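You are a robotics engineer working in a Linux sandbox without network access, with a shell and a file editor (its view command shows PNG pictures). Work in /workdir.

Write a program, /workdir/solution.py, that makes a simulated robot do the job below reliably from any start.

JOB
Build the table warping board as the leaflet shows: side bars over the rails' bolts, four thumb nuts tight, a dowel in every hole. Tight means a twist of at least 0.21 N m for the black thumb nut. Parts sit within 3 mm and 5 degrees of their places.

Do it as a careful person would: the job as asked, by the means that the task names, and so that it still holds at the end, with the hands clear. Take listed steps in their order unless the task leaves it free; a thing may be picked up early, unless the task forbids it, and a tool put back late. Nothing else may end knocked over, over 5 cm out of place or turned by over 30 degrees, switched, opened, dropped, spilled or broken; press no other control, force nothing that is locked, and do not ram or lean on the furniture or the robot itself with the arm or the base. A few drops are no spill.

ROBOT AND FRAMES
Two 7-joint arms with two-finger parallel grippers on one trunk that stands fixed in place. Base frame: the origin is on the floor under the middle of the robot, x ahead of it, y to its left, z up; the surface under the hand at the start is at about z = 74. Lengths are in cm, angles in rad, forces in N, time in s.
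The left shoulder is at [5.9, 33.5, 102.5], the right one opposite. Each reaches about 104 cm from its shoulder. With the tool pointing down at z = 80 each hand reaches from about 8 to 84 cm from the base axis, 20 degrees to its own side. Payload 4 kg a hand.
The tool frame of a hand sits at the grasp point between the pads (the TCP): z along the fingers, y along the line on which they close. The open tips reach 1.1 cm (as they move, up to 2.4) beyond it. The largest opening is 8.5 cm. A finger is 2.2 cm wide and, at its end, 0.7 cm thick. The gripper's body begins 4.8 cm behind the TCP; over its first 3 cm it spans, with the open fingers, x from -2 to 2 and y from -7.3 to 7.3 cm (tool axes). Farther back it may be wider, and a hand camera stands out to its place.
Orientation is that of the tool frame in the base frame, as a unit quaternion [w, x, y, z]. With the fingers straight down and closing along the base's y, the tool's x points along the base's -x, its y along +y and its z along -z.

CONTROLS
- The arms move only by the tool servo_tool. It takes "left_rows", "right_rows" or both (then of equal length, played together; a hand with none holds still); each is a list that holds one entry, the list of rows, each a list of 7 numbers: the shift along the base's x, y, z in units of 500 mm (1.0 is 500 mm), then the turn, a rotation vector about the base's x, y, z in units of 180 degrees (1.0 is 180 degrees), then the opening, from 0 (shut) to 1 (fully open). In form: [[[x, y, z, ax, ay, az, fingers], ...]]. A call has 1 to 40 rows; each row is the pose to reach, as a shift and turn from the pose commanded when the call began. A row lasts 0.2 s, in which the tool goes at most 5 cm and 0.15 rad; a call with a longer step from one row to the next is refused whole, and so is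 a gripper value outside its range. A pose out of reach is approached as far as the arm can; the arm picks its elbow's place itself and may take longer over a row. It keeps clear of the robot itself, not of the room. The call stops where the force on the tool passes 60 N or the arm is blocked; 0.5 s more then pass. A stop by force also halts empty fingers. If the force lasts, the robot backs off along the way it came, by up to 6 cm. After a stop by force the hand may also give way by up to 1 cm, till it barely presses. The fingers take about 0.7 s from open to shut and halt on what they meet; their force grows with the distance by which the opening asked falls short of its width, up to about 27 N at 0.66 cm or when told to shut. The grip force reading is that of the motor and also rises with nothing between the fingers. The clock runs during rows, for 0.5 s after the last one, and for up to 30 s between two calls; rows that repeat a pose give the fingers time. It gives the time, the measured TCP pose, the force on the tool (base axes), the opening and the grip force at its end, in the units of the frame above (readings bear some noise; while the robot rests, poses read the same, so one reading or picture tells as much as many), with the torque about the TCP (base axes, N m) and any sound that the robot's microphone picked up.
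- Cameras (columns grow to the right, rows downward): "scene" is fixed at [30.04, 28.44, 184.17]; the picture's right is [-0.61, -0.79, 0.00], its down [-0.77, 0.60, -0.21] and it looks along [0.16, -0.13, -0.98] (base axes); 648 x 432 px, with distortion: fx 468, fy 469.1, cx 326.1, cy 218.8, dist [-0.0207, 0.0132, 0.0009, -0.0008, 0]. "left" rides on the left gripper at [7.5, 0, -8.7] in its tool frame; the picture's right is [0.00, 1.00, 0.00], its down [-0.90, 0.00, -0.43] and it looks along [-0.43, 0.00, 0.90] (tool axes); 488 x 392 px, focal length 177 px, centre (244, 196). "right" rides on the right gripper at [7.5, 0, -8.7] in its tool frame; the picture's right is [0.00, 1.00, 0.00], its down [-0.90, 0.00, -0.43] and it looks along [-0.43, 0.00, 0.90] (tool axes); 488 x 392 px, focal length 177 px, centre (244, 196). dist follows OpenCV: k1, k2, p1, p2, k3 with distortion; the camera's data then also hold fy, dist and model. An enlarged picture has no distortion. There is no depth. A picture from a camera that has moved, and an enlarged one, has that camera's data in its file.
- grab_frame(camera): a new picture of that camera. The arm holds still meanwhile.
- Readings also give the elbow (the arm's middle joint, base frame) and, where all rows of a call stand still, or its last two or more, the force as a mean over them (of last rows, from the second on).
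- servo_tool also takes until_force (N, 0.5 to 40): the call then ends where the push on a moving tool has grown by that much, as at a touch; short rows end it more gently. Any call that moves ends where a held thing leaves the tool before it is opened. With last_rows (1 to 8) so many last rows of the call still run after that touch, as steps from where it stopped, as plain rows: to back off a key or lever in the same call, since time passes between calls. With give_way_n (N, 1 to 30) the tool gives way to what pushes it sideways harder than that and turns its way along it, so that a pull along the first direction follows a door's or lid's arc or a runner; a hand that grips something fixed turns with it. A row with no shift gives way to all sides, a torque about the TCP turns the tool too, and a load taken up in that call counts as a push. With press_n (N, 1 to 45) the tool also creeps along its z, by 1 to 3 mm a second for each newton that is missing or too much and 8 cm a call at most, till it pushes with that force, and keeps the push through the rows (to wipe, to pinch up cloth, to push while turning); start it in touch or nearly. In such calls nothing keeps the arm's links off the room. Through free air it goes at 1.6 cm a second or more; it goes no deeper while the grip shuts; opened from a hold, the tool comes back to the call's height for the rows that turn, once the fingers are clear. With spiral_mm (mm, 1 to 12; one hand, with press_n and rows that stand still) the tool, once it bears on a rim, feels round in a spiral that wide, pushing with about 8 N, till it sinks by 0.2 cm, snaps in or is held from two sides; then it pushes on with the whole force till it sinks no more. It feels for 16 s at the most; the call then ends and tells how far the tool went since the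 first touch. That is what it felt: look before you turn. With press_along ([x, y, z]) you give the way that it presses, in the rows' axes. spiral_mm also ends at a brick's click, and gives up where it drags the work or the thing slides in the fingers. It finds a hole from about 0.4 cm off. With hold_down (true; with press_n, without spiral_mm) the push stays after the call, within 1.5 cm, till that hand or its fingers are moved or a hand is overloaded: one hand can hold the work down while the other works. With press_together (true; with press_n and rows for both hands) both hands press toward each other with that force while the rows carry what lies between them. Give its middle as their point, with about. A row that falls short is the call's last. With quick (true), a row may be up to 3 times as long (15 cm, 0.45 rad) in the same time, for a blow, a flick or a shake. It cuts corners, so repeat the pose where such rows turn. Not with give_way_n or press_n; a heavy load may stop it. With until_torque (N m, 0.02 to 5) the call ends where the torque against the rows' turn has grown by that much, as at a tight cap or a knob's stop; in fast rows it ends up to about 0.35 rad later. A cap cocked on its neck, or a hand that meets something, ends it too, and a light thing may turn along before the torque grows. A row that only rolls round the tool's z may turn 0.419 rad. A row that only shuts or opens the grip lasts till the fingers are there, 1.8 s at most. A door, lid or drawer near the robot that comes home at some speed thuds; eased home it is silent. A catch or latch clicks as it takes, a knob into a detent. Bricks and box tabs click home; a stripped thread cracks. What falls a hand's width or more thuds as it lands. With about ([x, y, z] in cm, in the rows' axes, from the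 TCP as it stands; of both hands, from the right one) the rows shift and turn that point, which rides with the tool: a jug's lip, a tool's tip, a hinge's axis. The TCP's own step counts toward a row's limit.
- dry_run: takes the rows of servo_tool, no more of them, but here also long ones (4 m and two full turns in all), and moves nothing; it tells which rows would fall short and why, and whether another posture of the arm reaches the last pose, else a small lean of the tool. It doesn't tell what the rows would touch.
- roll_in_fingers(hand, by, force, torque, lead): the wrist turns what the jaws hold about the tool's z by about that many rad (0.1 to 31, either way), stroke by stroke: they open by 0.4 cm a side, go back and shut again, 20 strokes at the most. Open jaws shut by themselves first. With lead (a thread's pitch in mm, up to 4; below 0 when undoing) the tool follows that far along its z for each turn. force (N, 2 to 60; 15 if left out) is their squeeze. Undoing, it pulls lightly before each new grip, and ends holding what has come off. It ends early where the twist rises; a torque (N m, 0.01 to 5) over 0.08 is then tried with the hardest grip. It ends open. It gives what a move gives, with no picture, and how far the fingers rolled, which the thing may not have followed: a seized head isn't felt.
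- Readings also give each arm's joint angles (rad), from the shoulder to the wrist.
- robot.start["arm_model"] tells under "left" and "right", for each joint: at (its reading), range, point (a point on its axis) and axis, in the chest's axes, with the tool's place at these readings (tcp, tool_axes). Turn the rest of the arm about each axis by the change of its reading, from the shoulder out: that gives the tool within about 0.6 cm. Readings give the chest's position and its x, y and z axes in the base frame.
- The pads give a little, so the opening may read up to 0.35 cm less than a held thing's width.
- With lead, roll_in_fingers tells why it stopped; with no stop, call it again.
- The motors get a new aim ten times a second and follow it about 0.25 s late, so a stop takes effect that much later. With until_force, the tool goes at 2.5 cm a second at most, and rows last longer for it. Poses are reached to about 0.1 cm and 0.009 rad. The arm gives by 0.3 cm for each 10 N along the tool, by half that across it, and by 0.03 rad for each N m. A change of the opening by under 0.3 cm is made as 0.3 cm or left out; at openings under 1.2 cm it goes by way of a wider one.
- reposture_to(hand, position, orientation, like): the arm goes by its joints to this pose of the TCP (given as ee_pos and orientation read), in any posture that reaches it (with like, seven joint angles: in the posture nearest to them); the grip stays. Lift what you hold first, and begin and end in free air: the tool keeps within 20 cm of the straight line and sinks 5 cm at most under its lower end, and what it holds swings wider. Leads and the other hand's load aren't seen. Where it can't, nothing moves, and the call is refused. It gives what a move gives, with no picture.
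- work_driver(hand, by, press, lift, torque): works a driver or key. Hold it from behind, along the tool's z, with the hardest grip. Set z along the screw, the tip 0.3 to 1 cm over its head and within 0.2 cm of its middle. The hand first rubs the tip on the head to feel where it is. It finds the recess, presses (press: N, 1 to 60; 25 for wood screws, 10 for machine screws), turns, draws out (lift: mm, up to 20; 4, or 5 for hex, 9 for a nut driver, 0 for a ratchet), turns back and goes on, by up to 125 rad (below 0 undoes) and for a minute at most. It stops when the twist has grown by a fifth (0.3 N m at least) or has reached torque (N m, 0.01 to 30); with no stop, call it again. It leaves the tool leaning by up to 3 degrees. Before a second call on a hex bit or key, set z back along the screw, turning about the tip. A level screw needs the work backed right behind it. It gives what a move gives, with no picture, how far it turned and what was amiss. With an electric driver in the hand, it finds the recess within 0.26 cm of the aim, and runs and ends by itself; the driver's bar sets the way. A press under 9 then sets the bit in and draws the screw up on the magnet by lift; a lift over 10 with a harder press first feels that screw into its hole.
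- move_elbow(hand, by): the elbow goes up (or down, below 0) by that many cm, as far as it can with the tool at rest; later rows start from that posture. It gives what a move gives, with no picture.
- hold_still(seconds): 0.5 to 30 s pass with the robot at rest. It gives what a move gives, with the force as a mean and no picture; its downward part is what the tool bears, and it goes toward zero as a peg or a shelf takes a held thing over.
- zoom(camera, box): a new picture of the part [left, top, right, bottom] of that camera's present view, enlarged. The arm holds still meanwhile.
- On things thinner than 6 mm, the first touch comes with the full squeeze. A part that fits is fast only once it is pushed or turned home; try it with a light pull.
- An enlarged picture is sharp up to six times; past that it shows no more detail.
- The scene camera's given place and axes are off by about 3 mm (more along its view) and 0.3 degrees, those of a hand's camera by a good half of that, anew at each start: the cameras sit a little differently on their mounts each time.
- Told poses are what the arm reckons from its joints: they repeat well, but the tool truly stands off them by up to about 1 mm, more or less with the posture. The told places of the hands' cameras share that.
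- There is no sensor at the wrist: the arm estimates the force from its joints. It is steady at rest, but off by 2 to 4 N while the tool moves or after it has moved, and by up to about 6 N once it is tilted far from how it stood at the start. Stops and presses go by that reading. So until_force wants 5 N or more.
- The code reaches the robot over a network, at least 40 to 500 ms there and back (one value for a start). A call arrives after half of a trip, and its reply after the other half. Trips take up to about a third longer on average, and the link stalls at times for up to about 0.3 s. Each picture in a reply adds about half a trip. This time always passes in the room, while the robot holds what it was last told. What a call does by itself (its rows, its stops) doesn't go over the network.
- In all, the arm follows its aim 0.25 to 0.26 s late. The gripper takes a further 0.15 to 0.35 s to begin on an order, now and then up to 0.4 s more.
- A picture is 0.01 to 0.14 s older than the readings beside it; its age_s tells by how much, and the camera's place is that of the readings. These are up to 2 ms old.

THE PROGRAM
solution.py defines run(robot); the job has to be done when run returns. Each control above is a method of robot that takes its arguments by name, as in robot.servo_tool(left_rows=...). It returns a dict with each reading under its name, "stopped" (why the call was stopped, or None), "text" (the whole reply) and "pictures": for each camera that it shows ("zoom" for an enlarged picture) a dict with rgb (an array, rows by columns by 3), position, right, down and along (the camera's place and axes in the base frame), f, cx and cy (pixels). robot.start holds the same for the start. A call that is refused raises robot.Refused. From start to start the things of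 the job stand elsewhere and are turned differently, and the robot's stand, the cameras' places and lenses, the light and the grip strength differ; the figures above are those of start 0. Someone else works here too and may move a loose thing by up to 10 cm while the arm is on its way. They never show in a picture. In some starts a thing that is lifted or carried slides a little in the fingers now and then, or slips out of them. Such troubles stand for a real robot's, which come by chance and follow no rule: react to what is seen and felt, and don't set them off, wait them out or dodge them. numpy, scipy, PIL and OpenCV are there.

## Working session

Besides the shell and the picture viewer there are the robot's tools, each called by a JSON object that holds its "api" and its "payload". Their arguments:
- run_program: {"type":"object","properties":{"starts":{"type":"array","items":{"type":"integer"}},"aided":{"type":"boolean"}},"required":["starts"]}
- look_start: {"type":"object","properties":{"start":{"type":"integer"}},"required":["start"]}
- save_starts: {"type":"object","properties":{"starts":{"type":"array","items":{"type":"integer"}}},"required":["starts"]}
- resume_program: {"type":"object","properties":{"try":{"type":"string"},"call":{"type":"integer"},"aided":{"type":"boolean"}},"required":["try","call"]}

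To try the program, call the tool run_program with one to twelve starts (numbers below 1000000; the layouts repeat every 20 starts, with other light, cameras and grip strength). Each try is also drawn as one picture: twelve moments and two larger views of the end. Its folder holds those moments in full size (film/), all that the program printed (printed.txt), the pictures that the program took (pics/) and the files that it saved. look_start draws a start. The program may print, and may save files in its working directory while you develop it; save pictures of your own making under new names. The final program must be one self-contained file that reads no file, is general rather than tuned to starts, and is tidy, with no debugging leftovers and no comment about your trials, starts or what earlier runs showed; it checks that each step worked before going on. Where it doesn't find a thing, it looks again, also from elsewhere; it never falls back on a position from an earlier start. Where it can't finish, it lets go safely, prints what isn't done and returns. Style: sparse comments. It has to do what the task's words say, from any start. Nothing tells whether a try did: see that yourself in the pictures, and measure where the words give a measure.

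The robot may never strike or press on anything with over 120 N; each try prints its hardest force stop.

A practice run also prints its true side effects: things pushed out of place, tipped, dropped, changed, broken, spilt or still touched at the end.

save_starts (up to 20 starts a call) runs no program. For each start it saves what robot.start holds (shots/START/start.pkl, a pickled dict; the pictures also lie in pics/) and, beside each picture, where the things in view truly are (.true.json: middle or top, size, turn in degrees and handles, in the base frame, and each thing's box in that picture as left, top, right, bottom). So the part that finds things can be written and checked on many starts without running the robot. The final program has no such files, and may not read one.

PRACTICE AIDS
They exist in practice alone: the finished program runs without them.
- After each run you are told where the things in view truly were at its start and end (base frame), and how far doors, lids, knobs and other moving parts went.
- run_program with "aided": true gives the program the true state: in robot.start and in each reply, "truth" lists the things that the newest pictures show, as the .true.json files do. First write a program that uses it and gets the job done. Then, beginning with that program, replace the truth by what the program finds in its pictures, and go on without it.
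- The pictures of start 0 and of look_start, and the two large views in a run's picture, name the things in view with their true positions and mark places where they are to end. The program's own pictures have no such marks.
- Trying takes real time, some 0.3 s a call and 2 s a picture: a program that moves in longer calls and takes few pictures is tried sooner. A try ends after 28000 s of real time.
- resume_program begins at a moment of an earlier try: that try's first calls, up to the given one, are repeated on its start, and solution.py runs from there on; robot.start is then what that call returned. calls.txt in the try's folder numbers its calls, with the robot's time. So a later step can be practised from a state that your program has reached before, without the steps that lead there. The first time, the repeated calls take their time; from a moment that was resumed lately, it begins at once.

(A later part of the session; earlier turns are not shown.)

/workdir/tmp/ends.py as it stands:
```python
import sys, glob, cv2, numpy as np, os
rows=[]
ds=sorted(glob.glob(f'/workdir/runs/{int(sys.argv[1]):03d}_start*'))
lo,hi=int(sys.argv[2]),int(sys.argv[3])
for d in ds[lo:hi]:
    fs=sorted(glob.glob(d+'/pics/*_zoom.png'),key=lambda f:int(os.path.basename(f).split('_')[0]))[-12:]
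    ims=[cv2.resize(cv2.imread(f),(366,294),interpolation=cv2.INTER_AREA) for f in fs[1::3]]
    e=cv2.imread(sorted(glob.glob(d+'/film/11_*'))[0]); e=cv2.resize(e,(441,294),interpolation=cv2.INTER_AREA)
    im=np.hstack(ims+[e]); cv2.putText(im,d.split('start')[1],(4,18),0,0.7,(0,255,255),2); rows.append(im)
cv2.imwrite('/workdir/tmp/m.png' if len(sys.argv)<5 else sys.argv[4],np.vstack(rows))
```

View /workdir/tmp/e62a.png

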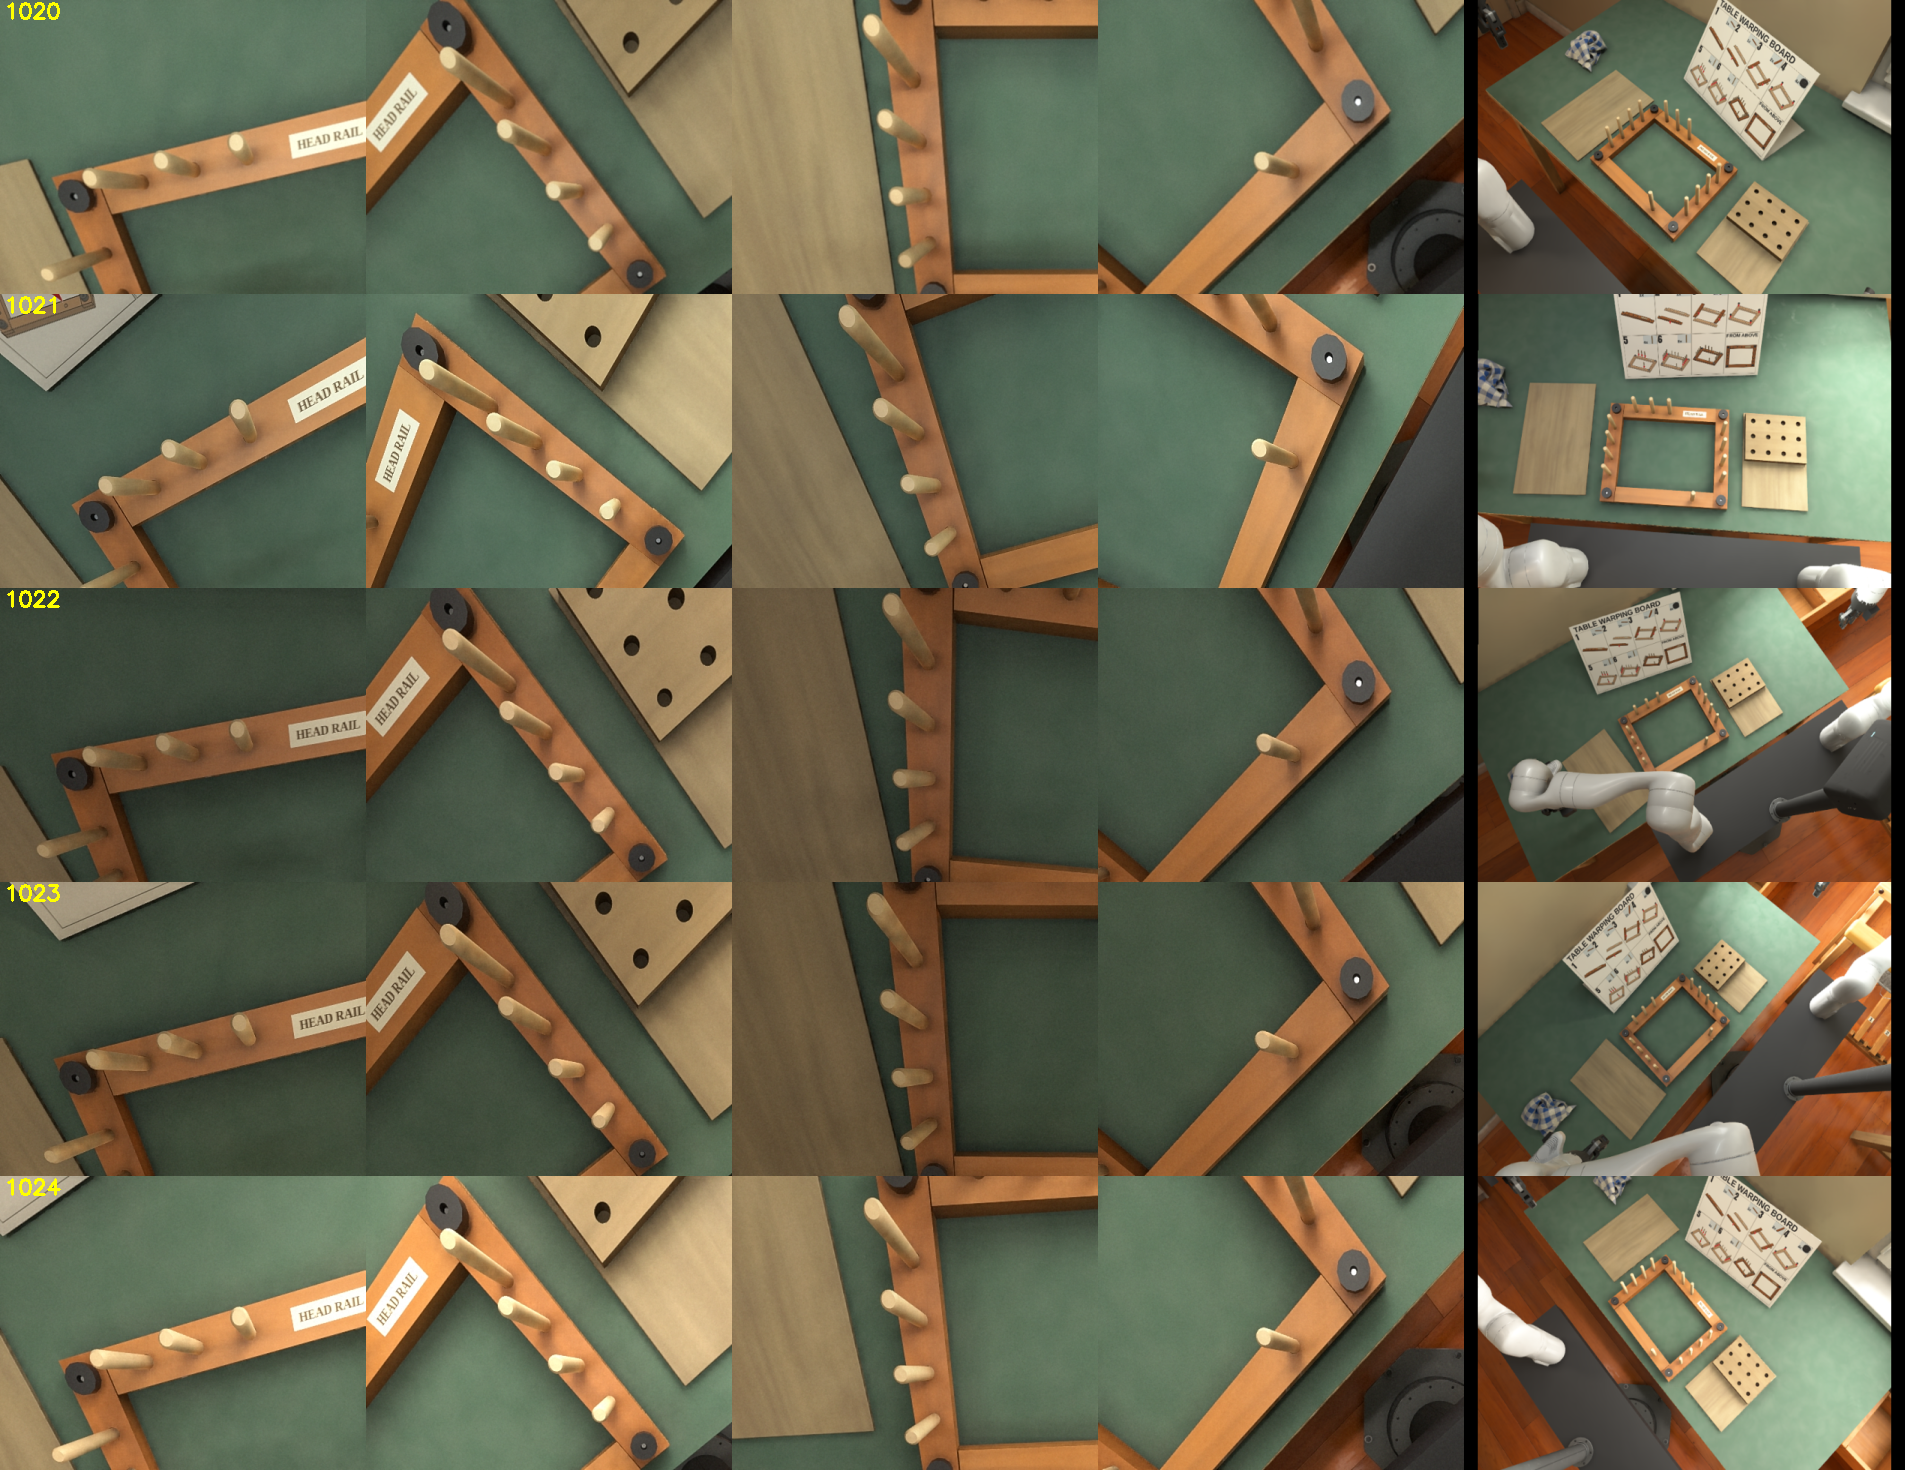

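View /workdir/tmp/e62b.png

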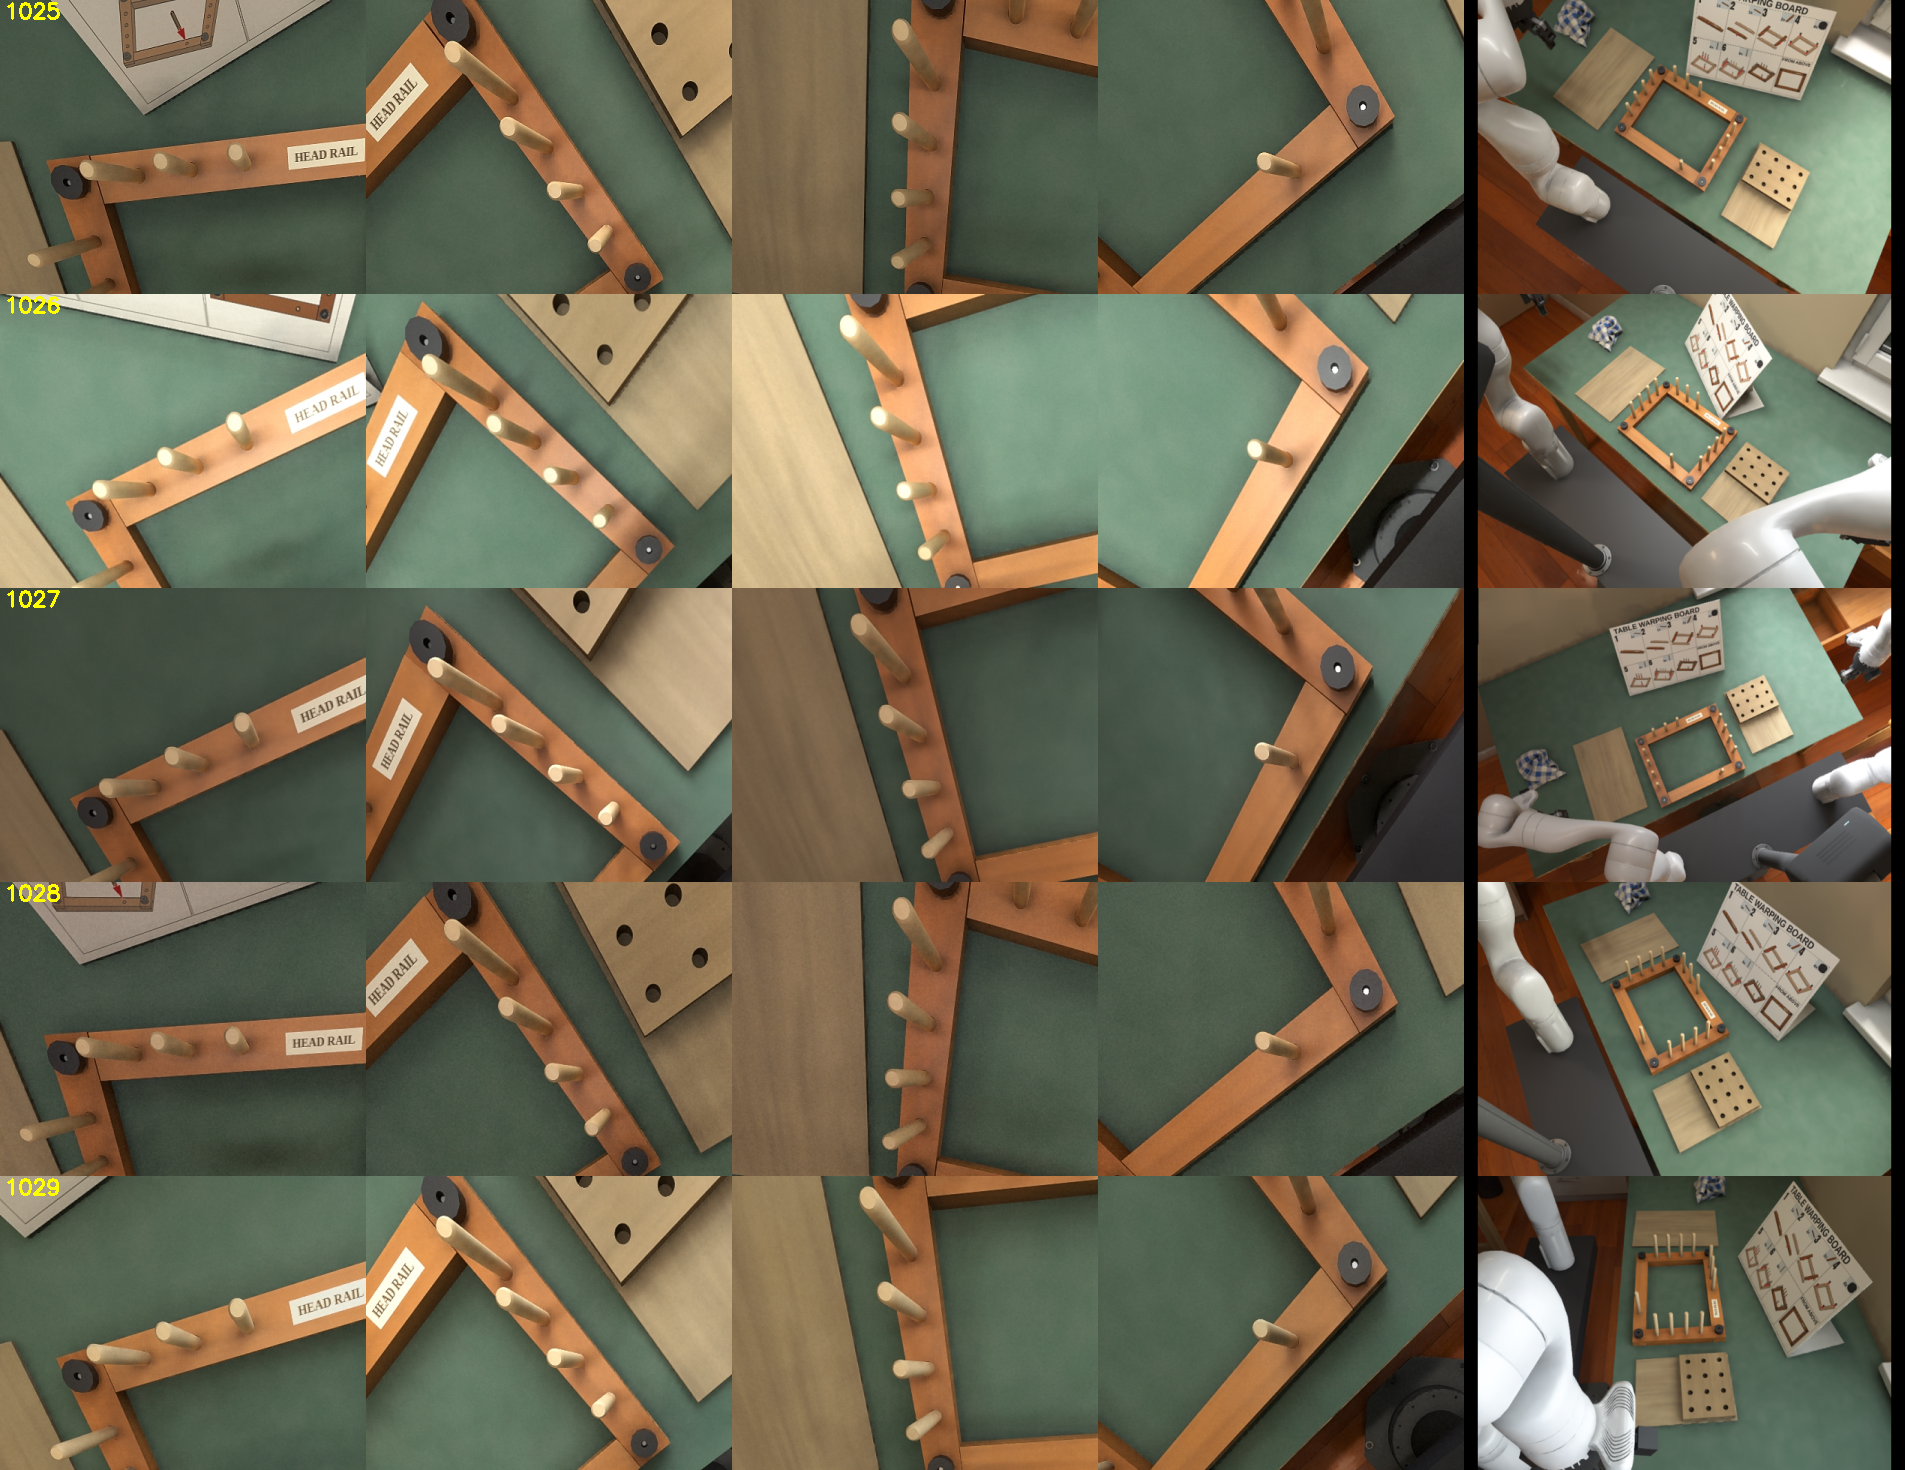

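```bash
cd /workdir && python3 tmp/fm.py <<E
62.1020 59.3 15.6 -92
62.1021 49.2 9.5 -89
62.1022 54.4 19.8 -91
62.1023 57.2 15.2 -93
62.1024 57.6 14.4 -91
62.1025 53.9 22.6 -91
62.1026 54.9 9.4 -89
62.1027 51.8 10.4 -90
62.1028 54.0 25.0 -91
62.1029 59.5 14.5 -90
E
cat tmp/e59.txt | head -3; grep -n "def measure_frame" -A32 src/g_bench.py; grep -n "^BOLTS\|^FOOT_PLACE\|^BAR_PLACES" -A1 src/*.py
```

```text
62.1020 180:-0.11,-0.05(-0.01,-0.13) 210:-0.11,-0.03(-0.01,-0.12) 276:-0.04,0.00(0.06,-0.05) 278:-0.05,-0.00(0.07,-0.05) 342:0.08,0.09(0.07,0.02) 398:0.08,0.09(0.06,0.06) 479:0.08,0.08(0.07,0.05)
62.1021 143:-0.02,-0.04(-0.07,0.01) 172:-0.01,-0.06(-0.06,-0.01) 234:0.04,0.02(0.12,-0.00) 254:0.08,0.03(0.16,0.00) 274:-0.12,0.04(-0.04,-0.21) 276:-0.12,0.05(-0.04,-0.21) 334:0.01,0.03(-0.06,-0.04) 390:0.02,0.03(-0.04,-0.06) 448:0.02,-0.01(-0.04,-0.08)
62.1022 163:0.08,-0.03(0.17,0.07) 193:0.07,-0.03(0.16,0.07) 262:0.18,-0.09(0.15,0.23) 281:0.05,0.00(-0.02,0.09) 283:0.05,-0.01(-0.02,0.09) 342:0.06,0.09(-0.01,0.03) 397:0.05,0.09(0.00,0.03) 469:0.05,0.08(-0.01,0.03)
62.1023 285:0.07,-0.01(0.03,0.06) 345:0.04,-0.00(0.10,0.03) 347:0.06,0.00(0.12,0.04) 408:0.12,-0.01(0.11,0.05) 465:0.11,-0.01(0.10,0.08) 530:0.12,-0.01(0.12,0.09)
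62.1024 158:-0.04,0.00(-0.02,-0.09) 188:-0.05,0.02(-0.03,-0.10) 252:0.15,-0.06(0.08,0.20) 254:0.14,-0.05(0.07,0.20) 314:0.09,0.02(0.09,0.00) 371:0.06,0.04(0.08,0.01) 438:0.08,0.03(0.08,0.01)
62.1025 154:0.07,0.01(0.05,0.08) 185:0.09,-0.00(0.07,0.10) 250:0.21,0.03(0.26,0.21) 270:-0.11,0.01(-0.12,-0.10) 289:-0.18,0.04(-0.12,-0.16) 309:0.14,-0.05(0.06,0.17) 311:0.14,-0.05(0.05,0.17) 369:0.09,0.05(0.06,0.06) 424:0.09,0.04(0.07,0.09) 487:0.10,0.04(0.07,0.09)
62.1026 200:0.14,0.01(0.19,0.08) 228:0.09,0.01(0.18,0.03) 291:0.23,0.04(0.32,0.17) 311:-0.09,0.08(-0.00,-0.15) 313:-0.08,0.05(0.01,-0.15) 372:0.00,0.03(0.00,-0.07) 431:0.05,0.02(0.01,0.08) 488:0.01,0.04(0.00,0.06) 691:-0.03,0.04(-0.01,0.04)
62.1027 179:-0.06,-0.02(-0.09,-0.07) 207:-0.08,0.01(-0.10,-0.05) 271:-0.01,-0.00(0.07,-0.10) 273:0.00,-0.01(0.08,-0.10) 335:0.04,0.09(0.05,-0.03) 393:0.07,0.04(0.07,-0.01) 451:0.05,0.09(0.06,0.01)
62.1028 167:0.02,-0.03(0.10,-0.08) 196:0.03,-0.02(0.11,-0.08) 266:0.04,-0.01(0.08,-0.00) 268:0.05,-0.01(0.08,-0.00) 397:0.11,0.01(0.08,0.05)
62.1029 157:-0.02,-0.03(-0.00,0.01) 187:-0.00,-0.03(0.00,0.02) 253:-0.13,-0.05(-0.04,-0.14) 255:-0.14,-0.04(-0.05,-0.14) 314:-0.05,-0.01(-0.05,-0.08) 372:-0.06,-0.02(-0.05,-0.00) 440:-0.05,-0.01(-0.05,-0.00)
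59.1000 59.0 15.6 -90
59.1001 49.5 9.2 -91
59.1002 54.5 19.8 -91
137:    def measure_frame(self, view, bars):
138-        """Measures the rails and these bars against each other in one picture; tells whether all were there."""
139-        names, poses, found = ("head", "foot", *bars), {}, True
140-        for name in names:
141-            shape, pose = SHAPES[name], self.beams[name]
142-            pose = best_near(view, shape, Pose.flat(at_height(pose.pos, TABLE), pose.yaw))
143-            poses[name], inliers = fit_edges(view, shape, pose, LEVEL, shape.uppermost if bars else None)
144-            found &= borne_out(shape, inliers) and abs(poses[name].pos[2] - TABLE) < 0.45
145-        if found:
146-            level = np.mean([poses[name].pos[2] for name in bars or names])
147-            for name, pose in poses.items():
148-                self.beams[name] = fit_edges(view, SHAPES[name], Pose.flat(at_height(pose.pos, level), pose.yaw),
149-                                             ON_TABLE, SHAPES[name].uppermost, (0.15, 0.1))[0]
150-        log("frame", found, self.beams["head"].pos.round(2).tolist(), np.degrees(self.beams["head"].yaw).round(2), *[(name, (self.beams["head"].inverse() * self.beams[name]).pos[:2].round(2).tolist(), float(np.degrees(wrap(self.beams[name].yaw - self.beams["head"].yaw, PI / 2)).round(2))) for name in names[1:]])
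151-        return found
152-
153-    def follow_frame(self):
154-        """Finds the joined frame anew, close to where it was or else farther off; gives the picture."""
155-        arm, searches = self.nearest_arm(self.middle(30 * UP)), ((12.0, 0.8), (3.0, 0.3), (0.6, 0.15))
156-        for margin, first in ((1.5, 1), (13, 0)):
157-            view, pose = self.view_frame(arm, margin), self.middle
158-            for reach, step in searches[first:]:
159-                pose = best_near(view, FRAME, pose, reach, step)
160-            pose, inliers = fit_edges(view, FRAME, pose, reaches=(0.3, 0.2))
161-            log("follow", first, pose.pos, np.degrees(pose.yaw).round(2), inliers[FRAME.groups < 0].mean())
162-            if inliers[FRAME.groups < 0].mean() > 0.65 and abs(pose.pos[2] - TABLE) < 0.45:
163-                change = pose * self.middle.inverse()
164-                self.beams.update({name: change * beam for name, beam in self.beams.items()})
165-                return view
166-        raise Trouble("the frame is not where it was")
167-
168-    def foot_errors(self):
169-        """How far the foot rail's bolts are off their places, along and across the head rail."""
src/f_plan.py:5:BAR_PLACES = {"right": Pose.flat([16, -12, 0], PI / 2), "left": Pose.flat([-16, -12, 0], PI / 2)}
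src/f_plan.py:6:BOLTS = (("head", "right"), ("foot", "right"), ("head", "left"), ("foot", "left"))
src/f_plan.py-7-SHAPES = {"head": HEAD, "right": BAR, "left": BAR, "foot": FOOT}
```

```bash
cd /workdir; cat src/j_dowels.py; grep -n "def carry" -A32 src/g_bench.py; cat tmp/pl.py; cat runs/062_start1026/printed.txt runs/062_start1021/printed.txt
```

```text
DOWEL_GAP, STEEPEST_HAND = 2.8, 0.97
HOLE_TO_TOP = (DOWEL_LENGTH - HOLE_DEPTH) * UP
HOLES = [(name, k) for name in ("head", "foot", "left", "right") for k in range(len(SHAPES[name].holes))]


def holding_upright(held, foot, yaw):
    """The tool pose that stands a dowel, given by its ends in the tool's frame, on a point."""
    axis = normalised(held[1] - held[0])
    angles = yaw, np.arcsin(axis[0]), np.arctan2(axis[1], -axis[2])
    return np.r_[foot - tool_axes(angles) @ held[0], angles]


def tips_of(pose):
    return pose[:3] + tip_depth(2 * DOWEL_RADIUS) * tool_axes(pose[3:])[:, 2]


def hole_near(view, point):
    """The place of an open hole near a point, and the share of its rim that shows."""
    return fit_circle(view, np.log(np.maximum(wood_light(blurred(view.rgb, 1.0)), 0) + 6), point, HOLE_RADIUS, 1.5)


class DowelWork:
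    """Takes the dowels from the rack to the holes, and stands up those that fall."""

    def __init__(self, bench):
        self.bench, self.beams = bench, bench.beams
        self.filled, self.hole = set(), HOLES[0]
        self.missed, self.tried = np.zeros((0, 3)), []
        self.skins = {opening: hand_skin(opening) for opening in (DOWEL_GAP, 1.9, 0)}

    def fill_all(self):
        self.bench.attempt(self.bench.follow_frame, self.bench.let_go, 3)
        self.bench.find_rack()
        for self.hole in 2 * HOLES:
            self.bench.attempt(self.fill, self.recover, 12)
        self.bench.attempt(self.check, self.recover, 12)

    def hole_point(self, hole):
        return self.beams[hole[0]](SHAPES[hole[0]].holes[hole[1]])

    def note(self, filled):
        self.filled = filled
        tops = [self.hole_point(hole) + HOLE_TO_TOP for hole in filled]
        self.bench.standing = np.reshape(tops, (-1, 3))

    def fill(self):
        if self.hole not in self.filled:
            point, tops = self.hole_point(self.hole), self.bench.rack
            tops = tops[np.argsort(apart(tops, point) + 100 * (self.doubts() // 2))]
            arm, held, yaw = self.take(tops, point - HOLE_DEPTH * UP)
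            point = self.insert(arm, held, point, yaw)
            if not stands_at([arm.look([point, point + HOLE_TO_TOP], 2.0)], point + HOLE_TO_TOP):
                raise Trouble("the dowel does not stand in its hole")
            self.note(self.filled | {self.hole})

    def check(self):
        """Looks over all the holes; one that has lost its dowel is filled on the next try."""
        self.fill()
        for name in SHAPES:
            points = {hole: self.hole_point(hole) for hole in HOLES if hole[0] == name}
            views = self.bench.around(np.mean(list(points.values()), 0) + 4 * UP, 20, 11)
            for hole, point in points.items():
                if not stands_at(views, point + HOLE_TO_TOP) and max(hole_near(view, point)[1] for view in views) > 0.8:
                    self.hole = hole
                    self.note(self.filled - {hole})
                    raise Trouble("a hole has lost its dowel")

    def recover(self):
        """Takes stock of the frame and the rack, and stands up a dowel that is in neither."""
        bench = self.bench
        place = min(bench.arms, key=lambda arm: arm.pos[2]).pos
        bench.let_go()
        bench.follow_frame()
        self.note(self.filled)
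        point = self.hole_point(self.hole)
        if self.hole not in self.filled and stands_at(bench.around(point + 4 * UP, 20, 8), point + HOLE_TO_TOP):
            self.note(self.filled | {self.hole})
        bench.scan_rack(bench.rack_body.mean(0))
        if self.lacking():
            centre = at_height(bench.middle.pos, TABLE + DOWEL_LENGTH)
            views = bench.around(centre, 19, 14)
            tops = spot_standing_dowels(views, centre, 14)
            tops = [top for top in tops[bench.over_frame(tops, -4.5)] if stands_at(views, top)]
            bench.rack = np.vstack([bench.rack, *tops])
        if self.lacking():
            if (ends := self.find_fallen(place)) is not None:
                self.stand_up(ends)
            elif not len(bench.rack):
                bench.find_rack()

    def doubts(self):
        """How often each of the standing dowels has not been there at a close look."""
        return np.sum(cdist(self.bench.rack, self.missed) < 0.7, 1)

    def lacking(self):
        return len(self.filled) + np.sum(self.doubts() < 2) < DOWEL_COUNT

    def standing_pose(self, arm, held, foot, other=None):
        """A pose clear of all else with the dowel upright on a point, to go with another pose; or None."""
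        if abs(holding_upright(held, foot, 0)[4]) > STEEPEST_HAND:
            return None
        obstacles = self.bench.obstacles()
        obstacles = obstacles[apart(obstacles, foot) > 1.5]
        for turn in sorted(np.linspace(-2.2, 2.2, 23), key=abs):
            pose = holding_upright(held, foot, arm.easy_yaw(foot) + turn)
            if (arm.can_work(pose, pose[2] + 6) and (other is None or arm.can_turn(other, pose))
                    and clearance(self.skins[DOWEL_GAP], tips_of(pose), pose[3:], obstacles) > 0.4 + abs(pose[4])):
                return pose
        return None

    def take(self, tops, foot):
        """Draws the first of these dowels that can be stood on a point; gives the arm, its hold and a yaw for there."""
        for pitch, arm in itertools.product((0, 0.15, -0.15, 0.3, -0.3, 0.45, 0.6), self.bench.arms[::-1]):
            held = DOWEL_ENDS @ tool_axes((0, pitch, 0)) + 0.9 * UP
            end = self.standing_pose(arm, held, foot)
            for top in tops if end is not None else ():
                start = self.standing_pose(arm, held, top - DOWEL_LENGTH * UP, end)
                if start is not None:
                    log("DOWEL", arm.side, top, np.degrees(start[3:5]), np.degrees(end[3]))
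                    return arm, self.draw(arm, top, start), end[3]
        raise Trouble("no dowel can be brought to its place")

    def draw(self, arm, top, grasp):
        bench = self.bench
        arm.go(grasp + [0, 0, 5.5, 0, 0, 0], CLEAR_HEIGHT, opening=DOWEL_GAP)
        ends = fit_standing(arm.look(upright(top), 2.5), top, np.linspace(-1.5, 1.5, 11))
        if ends is None or apart(ends[1], top) > 0.75:
            self.missed = np.vstack([self.missed, top])
            raise Trouble("the dowel is not where it was")
        grasp[:3] += ends[1] - top
        arm.go(grasp + [0, 0, 3.6, 0, 0, 0], speed=8)
        if arm.lower(grasp[2], speed=2.5, force=8) > 0.4:
            raise Trouble("something is in the way at a dowel")
        if apart(*ends) > 0.4:
            # The fingers set a leaning dowel upright, so that it does not drag the rack along.
            lean, ends[1, :2] = (ends[1] - ends[0]) * [1, 1, 0], ends[0, :2]
            arm.move(arm.aim[:3] - lean, speed=2)
        held = self.grip(arm, ends)
        bench.rack = bench.rack[apart(bench.rack, top) > 1.5]
        self.note({hole for hole in self.filled if apart(self.hole_point(hole), top) > 1.5})
        arm.rise(HOLE_DEPTH + 1.0, speed=5)
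        return held

    def grip(self, arm, ends):
        arm.grip(0)
        arm.check_hold(2 * DOWEL_RADIUS, "dowel")
        return arm.hand.inverse()(ends) * [1, 0, 1]

    def see(self, arm, held):
        """Where the dowel now sits in the fingers."""
        ends, shown = fit_held_dowel(arm.look(arm.hand(held), 2.5), arm.hand(held))
        log("in hand", *(arm.hand.inverse()(ends) - held), round(shown, 2))
        if shown < 0.55:
            raise Trouble("the dowel cannot be made out in the fingers")
        return arm.hand.inverse()(ends)

    def carry(self, arm, held, end):
        self.bench.carry(arm, np.linspace(*held, 8) + [[[0.5, 0, 0]], [[-0.5, 0, 0]]], detours(arm.aim, end))

    def insert(self, arm, held, point, yaw):
        """Carries the dowel to a hole and pushes it home; gives the place of the hole."""
        def above(gap, aside=0.0):
            return holding_upright(held, point + gap * UP + aside, yaw)

        inward = normalised(self.bench.middle(THICK * UP) - point)
        for count in range(4):
            # The dowel shows best against the bare table inside the frame.
            poses = [above(0, distance * inward) for distance in (7, 5, 3, 0)]
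            self.carry(arm, held, max(poses, key=arm.at_ease))
            held = self.see(arm, held)
            self.carry(arm, held, above(1.5, unit(yaw)))
            arm.go(above(1.5, unit(yaw)), speed=8)
            seen, share = hole_near(arm.look(point, 3.0), point)
            log("hole", seen - point, share)
            if share < 0.4:
                raise Trouble("the hole is not where it was")
            point = seen
            arm.settle(above(0.4), [held[0]], 0.05, speed=8)
            home = above(-HOLE_DEPTH)[2]
            arm.lower(home - 0.8, speed=2.0)
            log("dowel down", arm.pos[2] - home)
            if arm.pos[2] > home + 1.0 and count:
                arm.move(press_n=8, spiral_mm=4, press_along=[0, 0, -1], rest=2)
                log("spiral", arm.pos[2] - home)
            if arm.pos[2] < home + 1.0:
                arm.lower(home - 0.8, speed=1.5, force=12)
                log("pushed", arm.pos[2] - home)
                arm.grip(DOWEL_GAP)
                arm.rise(5.5)
                return point
            arm.rise(1.5, speed=4)
        raise Trouble("the dowel does not go into its hole")

    def could_rest(self, ends):
        """Whether a dowel could stay like this: nearly level, or else caught in the frame or the rack."""
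        low, high = np.sort(ends[:, 2]) - TABLE
        caught = self.bench.over_frame(ends, 1.0).any() or (apart(self.bench.rack_body, ends.mean(0)) < 6).any()
        return low < 5 and high - low < (10.5 if caught else 5.5)

    def find_fallen(self, near):
        """The ends of a dowel that lies or leans somewhere, or None."""
        for place in (near, *(LOOKOUTS[np.argsort(apart(LOOKOUTS, near))] + [6, 0])):
            centre = at_height(place, TABLE + 1)
            guesses = spot_fallen_dowels(self.bench.around(centre, 29, 19), centre, 19)
            for guess in list(filter(self.could_rest, guesses))[:2]:
                ends = self.examine(guess, 0.4)[0]
                if ends is not None:
                    return ends
        return None

    def examine(self, guess, shift):
        """The ends of a fallen dowel from close by (None if it is not there), and all that is around it."""
        views = self.bench.around(guess.mean(0), 16.5, 9)
        ends, shown = fit_dowel(views, guess, shift, 0.05)
        log("fallen", *ends, shown)
        grid = plane_grid(at_height(ends.mean(0), TABLE + BOARD), 8.5, 0.4)
        raised = ~np.any([bare_table(view, grid, 1.5) for view in views], 0)
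        raised &= apart(grid[:, :, None], np.linspace(*ends, 30)).min(-1) > DOWEL_RADIUS + 0.3
        around = np.vstack([self.bench.obstacles(), cylinders(grid[raised], 0.2)])
        sure = likeness(shown) > 0.35 and (shown[0] > 0.8 or np.ptp(ends[:, 2]) < 5.5)
        return ends if sure and self.could_rest(ends) else None, around

    def grasps(self, ends, around):
        """Ways to take a dowel that lies or leans, best first: arm, opening, pose and its ends in the hand."""
        options = []
        for far, near in (ends, ends[::-1]):
            axis = normalised(near - far)
            yaw = np.arctan2(axis[1], axis[0])
            under = np.cross(unit(yaw + PI / 2), axis)
            for pitch, offset, depth, opening in itertools.product(
                    (0.9, 0.78, 0.65, 0.5, 0.3, 0), (1.3, 2.3, 4.5, 7), (0.9, 0.48), (DOWEL_GAP, 1.9)):
                axes = tool_axes((yaw, pitch, 0))
                tips = near - offset * axis + depth * under + 1.1 * axes[:, 0]
                if tips[2] - 1.1 * axes[2, 0] < TABLE - 0.1 or -offset * axis @ axes[:, 2] > 4.5:
                    continue
                gap = min(clearance(self.skins[opening], tips, (yaw, pitch, 0), around, -0.1),
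                          clearance(self.skins[0], tips, (yaw, pitch, 0), self.bench.dowels()))
                for arm in self.bench.arms if gap > 0.1 else ():
                    pose = np.r_[tips - tip_depth(2 * DOWEL_RADIUS) * axes[:, 2], arm.yaw_near(tips, yaw), pitch, 0]
                    if arm.can_work(pose, CLEAR_HEIGHT):
                        worth = (4 * min(gap, 0.5) + depth + 0.5 * opening - 0.1 * offset - abs(pitch - 0.75)
                                 - 5 * arm.effort(pose) - 2 * sum(np.abs(pose - bad).max() < 0.6 for bad in self.tried))
                        options.append((worth, arm, opening, pose, (np.array([far, near]) - pose[:3]) @ axes))
        return [option[1:] for option in sorted(options, key=lambda option: -option[0])]

    def to_stand(self, options):
        """The first of these grasps with which the dowel can be stood inside the frame, and that pose; or None."""
        places = self.bench.middle([[0, 0, 0], [5, 0, 0], [-5, 0, 0], [0, 3, 0], [0, -3, 0]])
        places = places[cdist(places[:, :2], self.bench.dowels()[:, :2]).min(1, initial=9) > 4]
        for option, place in itertools.product(options, places):
            arm, _, start, held = option
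            pose = self.standing_pose(arm, held, at_height(place, TABLE), start)
            if pose is not None:
                return option, pose
        return None

    def to_lie(self, options):
        """A grasp and a pose that lay the dowel inside the frame so that it can be stood up from there; or None."""
        obstacles = self.bench.obstacles()
        for along, turn in itertools.product((0, -5, 5), (0, 0.5, -0.5, 1.0, -1.0, PI / 2)):
            ends = self.bench.middle([along, 0, DOWEL_RADIUS] + np.outer([-0.5, 0.5], DOWEL_LENGTH * unit(turn)))
            if self.to_stand(self.grasps(ends, obstacles)):
                for option, (far, near) in itertools.product(options, (ends, ends[::-1])):
                    arm, opening, start, held = option
                    axis = held[1] - held[0]
                    angles = arm.yaw_near(near, np.arctan2(*(near - far)[1::-1])), np.arctan2(-axis[2], -axis[0]), 0
                    pose = np.r_[far - tool_axes(angles) @ held[0], angles]
                    if (abs(angles[1]) < STEEPEST_HAND and arm.can_work(pose, CLEAR_HEIGHT)
                            and arm.can_turn(start, pose)
                            and clearance(self.skins[opening], tips_of(pose), angles, obstacles) > 0.5):
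                        return option, pose
        return None

    def to_drag(self, ends, around):
        """How to roll or slide a dowel toward more room: arm, pose, stroke and the share of it that the dowel goes."""
        axis = normalised((ends[1] - ends[0]) * [1, 1, 0])
        side, spine, options = np.cross(UP, axis), np.linspace(*ends, 12), []
        moves = [(sign * side, lead, 2 * (1.0 - lead), 0.5) for sign in (-1, 1) for lead in (0, 0.35, 0.7)]
        moves += [(sign * axis, 0, stroke, 1.0) for sign in (-1, 1) for stroke in (4, 8, 12)]
        for move, spot, flip, arm in itertools.product(moves, (6, 3, 8), (-1, 1), self.bench.arms):
            way, lead, stroke, share = move
            tips = spine[spot] + lead * way + DOWEL_RADIUS * UP
            angles = arm.yaw_near(tips, np.arctan2(*(flip * side)[1::-1])), 0, 0
            pose = np.r_[tips + tip_depth(0) * UP, angles]
            room = room_at(spine + share * stroke * way, around, 0.3)
            if room.min() > 0.35 and arm.can_work(pose, CLEAR_HEIGHT) and all(
                    clearance(self.skins[0], tips + k * stroke * way, angles, around) > 0.05 for k in (0, 0.5, 1)):
                worth = min(np.sort(room)[-3], 2.6) - 0.02 * stroke - 0.01 * abs(spot - 6) - 0.3 * arm.effort(pose)
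                options.append((worth, arm, pose, stroke * way, share))
        return options and max(options, key=lambda option: option[0])[1:]

    def stand_up(self, ends):
        """Stands a fallen dowel on the table inside the frame; it is first moved where that takes more room."""
        for count in range(8):
            ends, around = self.examine(ends, 0.8)
            if ends is None:
                raise Trouble("the fallen dowel has moved")
            options = self.grasps(ends, around)
            standing = self.to_stand(options)
            if plan := standing or options and self.to_lie(options):
                option, pose = plan
                log("to stand" if standing else "to lie", option[0].side, *option[1:3], pose)
                ends = self.set_down(option[0], self.pick_up(*option), pose)
                if standing:
                    return
            elif count % 4 < 3 and (plan := self.to_drag(ends, around)):
                arm, pose, stroke, share = plan
                log("drag", arm.side, pose, stroke)
                self.bench.drag(arm, pose, stroke)
                ends = ends + share * stroke
            else:
                self.make_room(ends)
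        raise Trouble("the fallen dowel cannot be got at")

    def make_room(self, ends):
        """Takes away the dowel that stands nearest to a fallen one, and stands it inside the frame."""
        bench, spine = self.bench, np.linspace(*ends, 12)
        tops = np.vstack([bench.rack, bench.standing])
        gaps = apart(tops[:, None], spine).min(1)
        if gaps.min(initial=9) > 8:
            raise Trouble("the fallen dowel cannot be got at")
        places = bench.middle([[x, y, 0] for x in (-9, 9) for y in (-5, 5)])
        place = at_height(max(places, key=lambda place: apart(np.vstack([tops, spine]), place).min()
                              + 0.1 * apart(place, spine[6])), TABLE)
        log("make room", tops[gaps.argmin()], place)
        arm, held, yaw = self.take(tops[np.argsort(gaps)[:2]], place)
        self.set_down(arm, held, holding_upright(held, place, yaw))

    def set_down(self, arm, held, pose):
        """Stands or lays the dowel in the fingers on the table; gives its ends."""
        self.carry(arm, held, pose)
        arm.lower(pose[2] - 0.8, speed=1.0)
        log("set down", arm.pos[2] - pose[2])
        ends = arm.hand(held)
        stands = apart(*ends) < 3
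        arm.grip(DOWEL_GAP + 0.6 * stands)
        arm.rise(5, speed=5)
        if stands:
            self.bench.rack = np.vstack([self.bench.rack, at_height(ends[0], TABLE + DOWEL_LENGTH)])
        return ends

    def pick_up(self, arm, opening, pose, held):
        self.tried.append(pose)
        ends = Pose(pose[:3], tool_axes(pose[3:]))(held)
        arm.go(pose + [0, 0, 2.5, 0, 0, 0], CLEAR_HEIGHT, opening=opening, speed=12)
        found, shown = fit_dowel([arm.look(ends, 2.0)], ends, (0.1, 0.3, 0.1), (0.03, 0.005), arm.axes[:, 1])
        log("lies", *(found - ends), shown)
        if shown[0] > 0.35:
            pose = pose + np.r_[(found - ends)[1] @ arm.axes[:, 1] * arm.axes[:, 1], 0, 0, 0]
        arm.go(pose + [0, 0, 1.5, 0, 0, 0], speed=5)
        if arm.lower(pose[2] - 0.1, speed=1.2) > 0.55:
            raise Trouble("something is in the way at the fallen dowel")
        held = self.grip(arm, ends)
        arm.rise(1.5, speed=4)
        return held
66:    def carry(self, arm, load, routes, skip=None):
67-        """Takes the load (points in the tool's frame) by the lowest of the routes, so that it could not fall far."""
68-        width, obstacles = arm.width, self.obstacles(skip)
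69-        body = np.vstack([np.reshape(load, (-1, 3)), hand_skin(width) + tip_depth(width) * UP])
70-        for again in (False, True):
71-            if again:
72-                arm.unwind()
73-            poses = min((low_route([arm.aim, *route], body, obstacles) for route in routes),
74-                        key=lambda poses: np.sum(poses[:, 2] - poses[:, 2].min() + 4)
75-                        + 100 * sum(not arm.at_ease(pose) for pose in poses))
76-            log("carry", len(poses), poses[:, 2].round(1).tolist())
77-            arrived = arm.follow(poses[:1], speed=5)
78-            arm.check_hold(width, "load")
79-            arrived = arrived and arm.follow(poses[1:], speed=12)
80-            arm.check_hold(width, "load")
81-            if arrived:
82-                return
83-            if arm.reply["stopped"] or skip:
84-                break
85-        raise Trouble("a load could not be brought along its way")
86-
87-    def drag(self, arm, pose, stroke):
88-        """Sets the shut fingertips on top of a thing and draws it along."""
89-        arm.go(pose + [0, 0, 1.2, 0, 0, 0], CLEAR_HEIGHT, opening=0, speed=12)
90-        arm.lower(pose[2] - 1.0, speed=1.0)
91-        arm.rise(-0.2)
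92-        arm.move(arm.aim[:3] + stroke, speed=2, until_force=20)
93-        arm.rise(3, speed=4)
94-
95-    def pick_out(self, name, views):
96-        """The best match for a beam in the pictures that is not one of the other beams."""
97-        shape = SHAPES[name]
98-        taken = [pose(SHAPES[other].spine()) for other, pose in self.beams.items() if other != name]
import sys, glob, json, re, os
import numpy as np
def pics(run):
    r, s = run.split('.')
    fs = glob.glob(f'/workdir/runs/{int(r):03d}_start{s}/pics/*.json')
    return sorted(fs, key=lambda f: int(os.path.basename(f).split('_')[0]))
if __name__ == '__main__':
    a, b = int(sys.argv[2]), int(sys.argv[3])
    for f in pics(sys.argv[1]):
        n = int(os.path.basename(f).split('_')[0])
        if a <= n <= b:
            d = json.load(open(f))
            print(os.path.basename(f)[:-5], np.round(d['position'], 1).tolist(), round(d['f']), end=' | ')
Trying again: the load is not in the fingers.
Done: the frame.
Done: the thumb nuts.
Trying again: a load could not be brought along its way.
Done: the dowels.
Done: the frame.
Done: the thumb nuts.
Trying again: the dowel cannot be made out in the fingers.
Trying again: the load is not in the fingers.
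Trying again: the dowel does not stand in its hole.
Done: the dowels.
```

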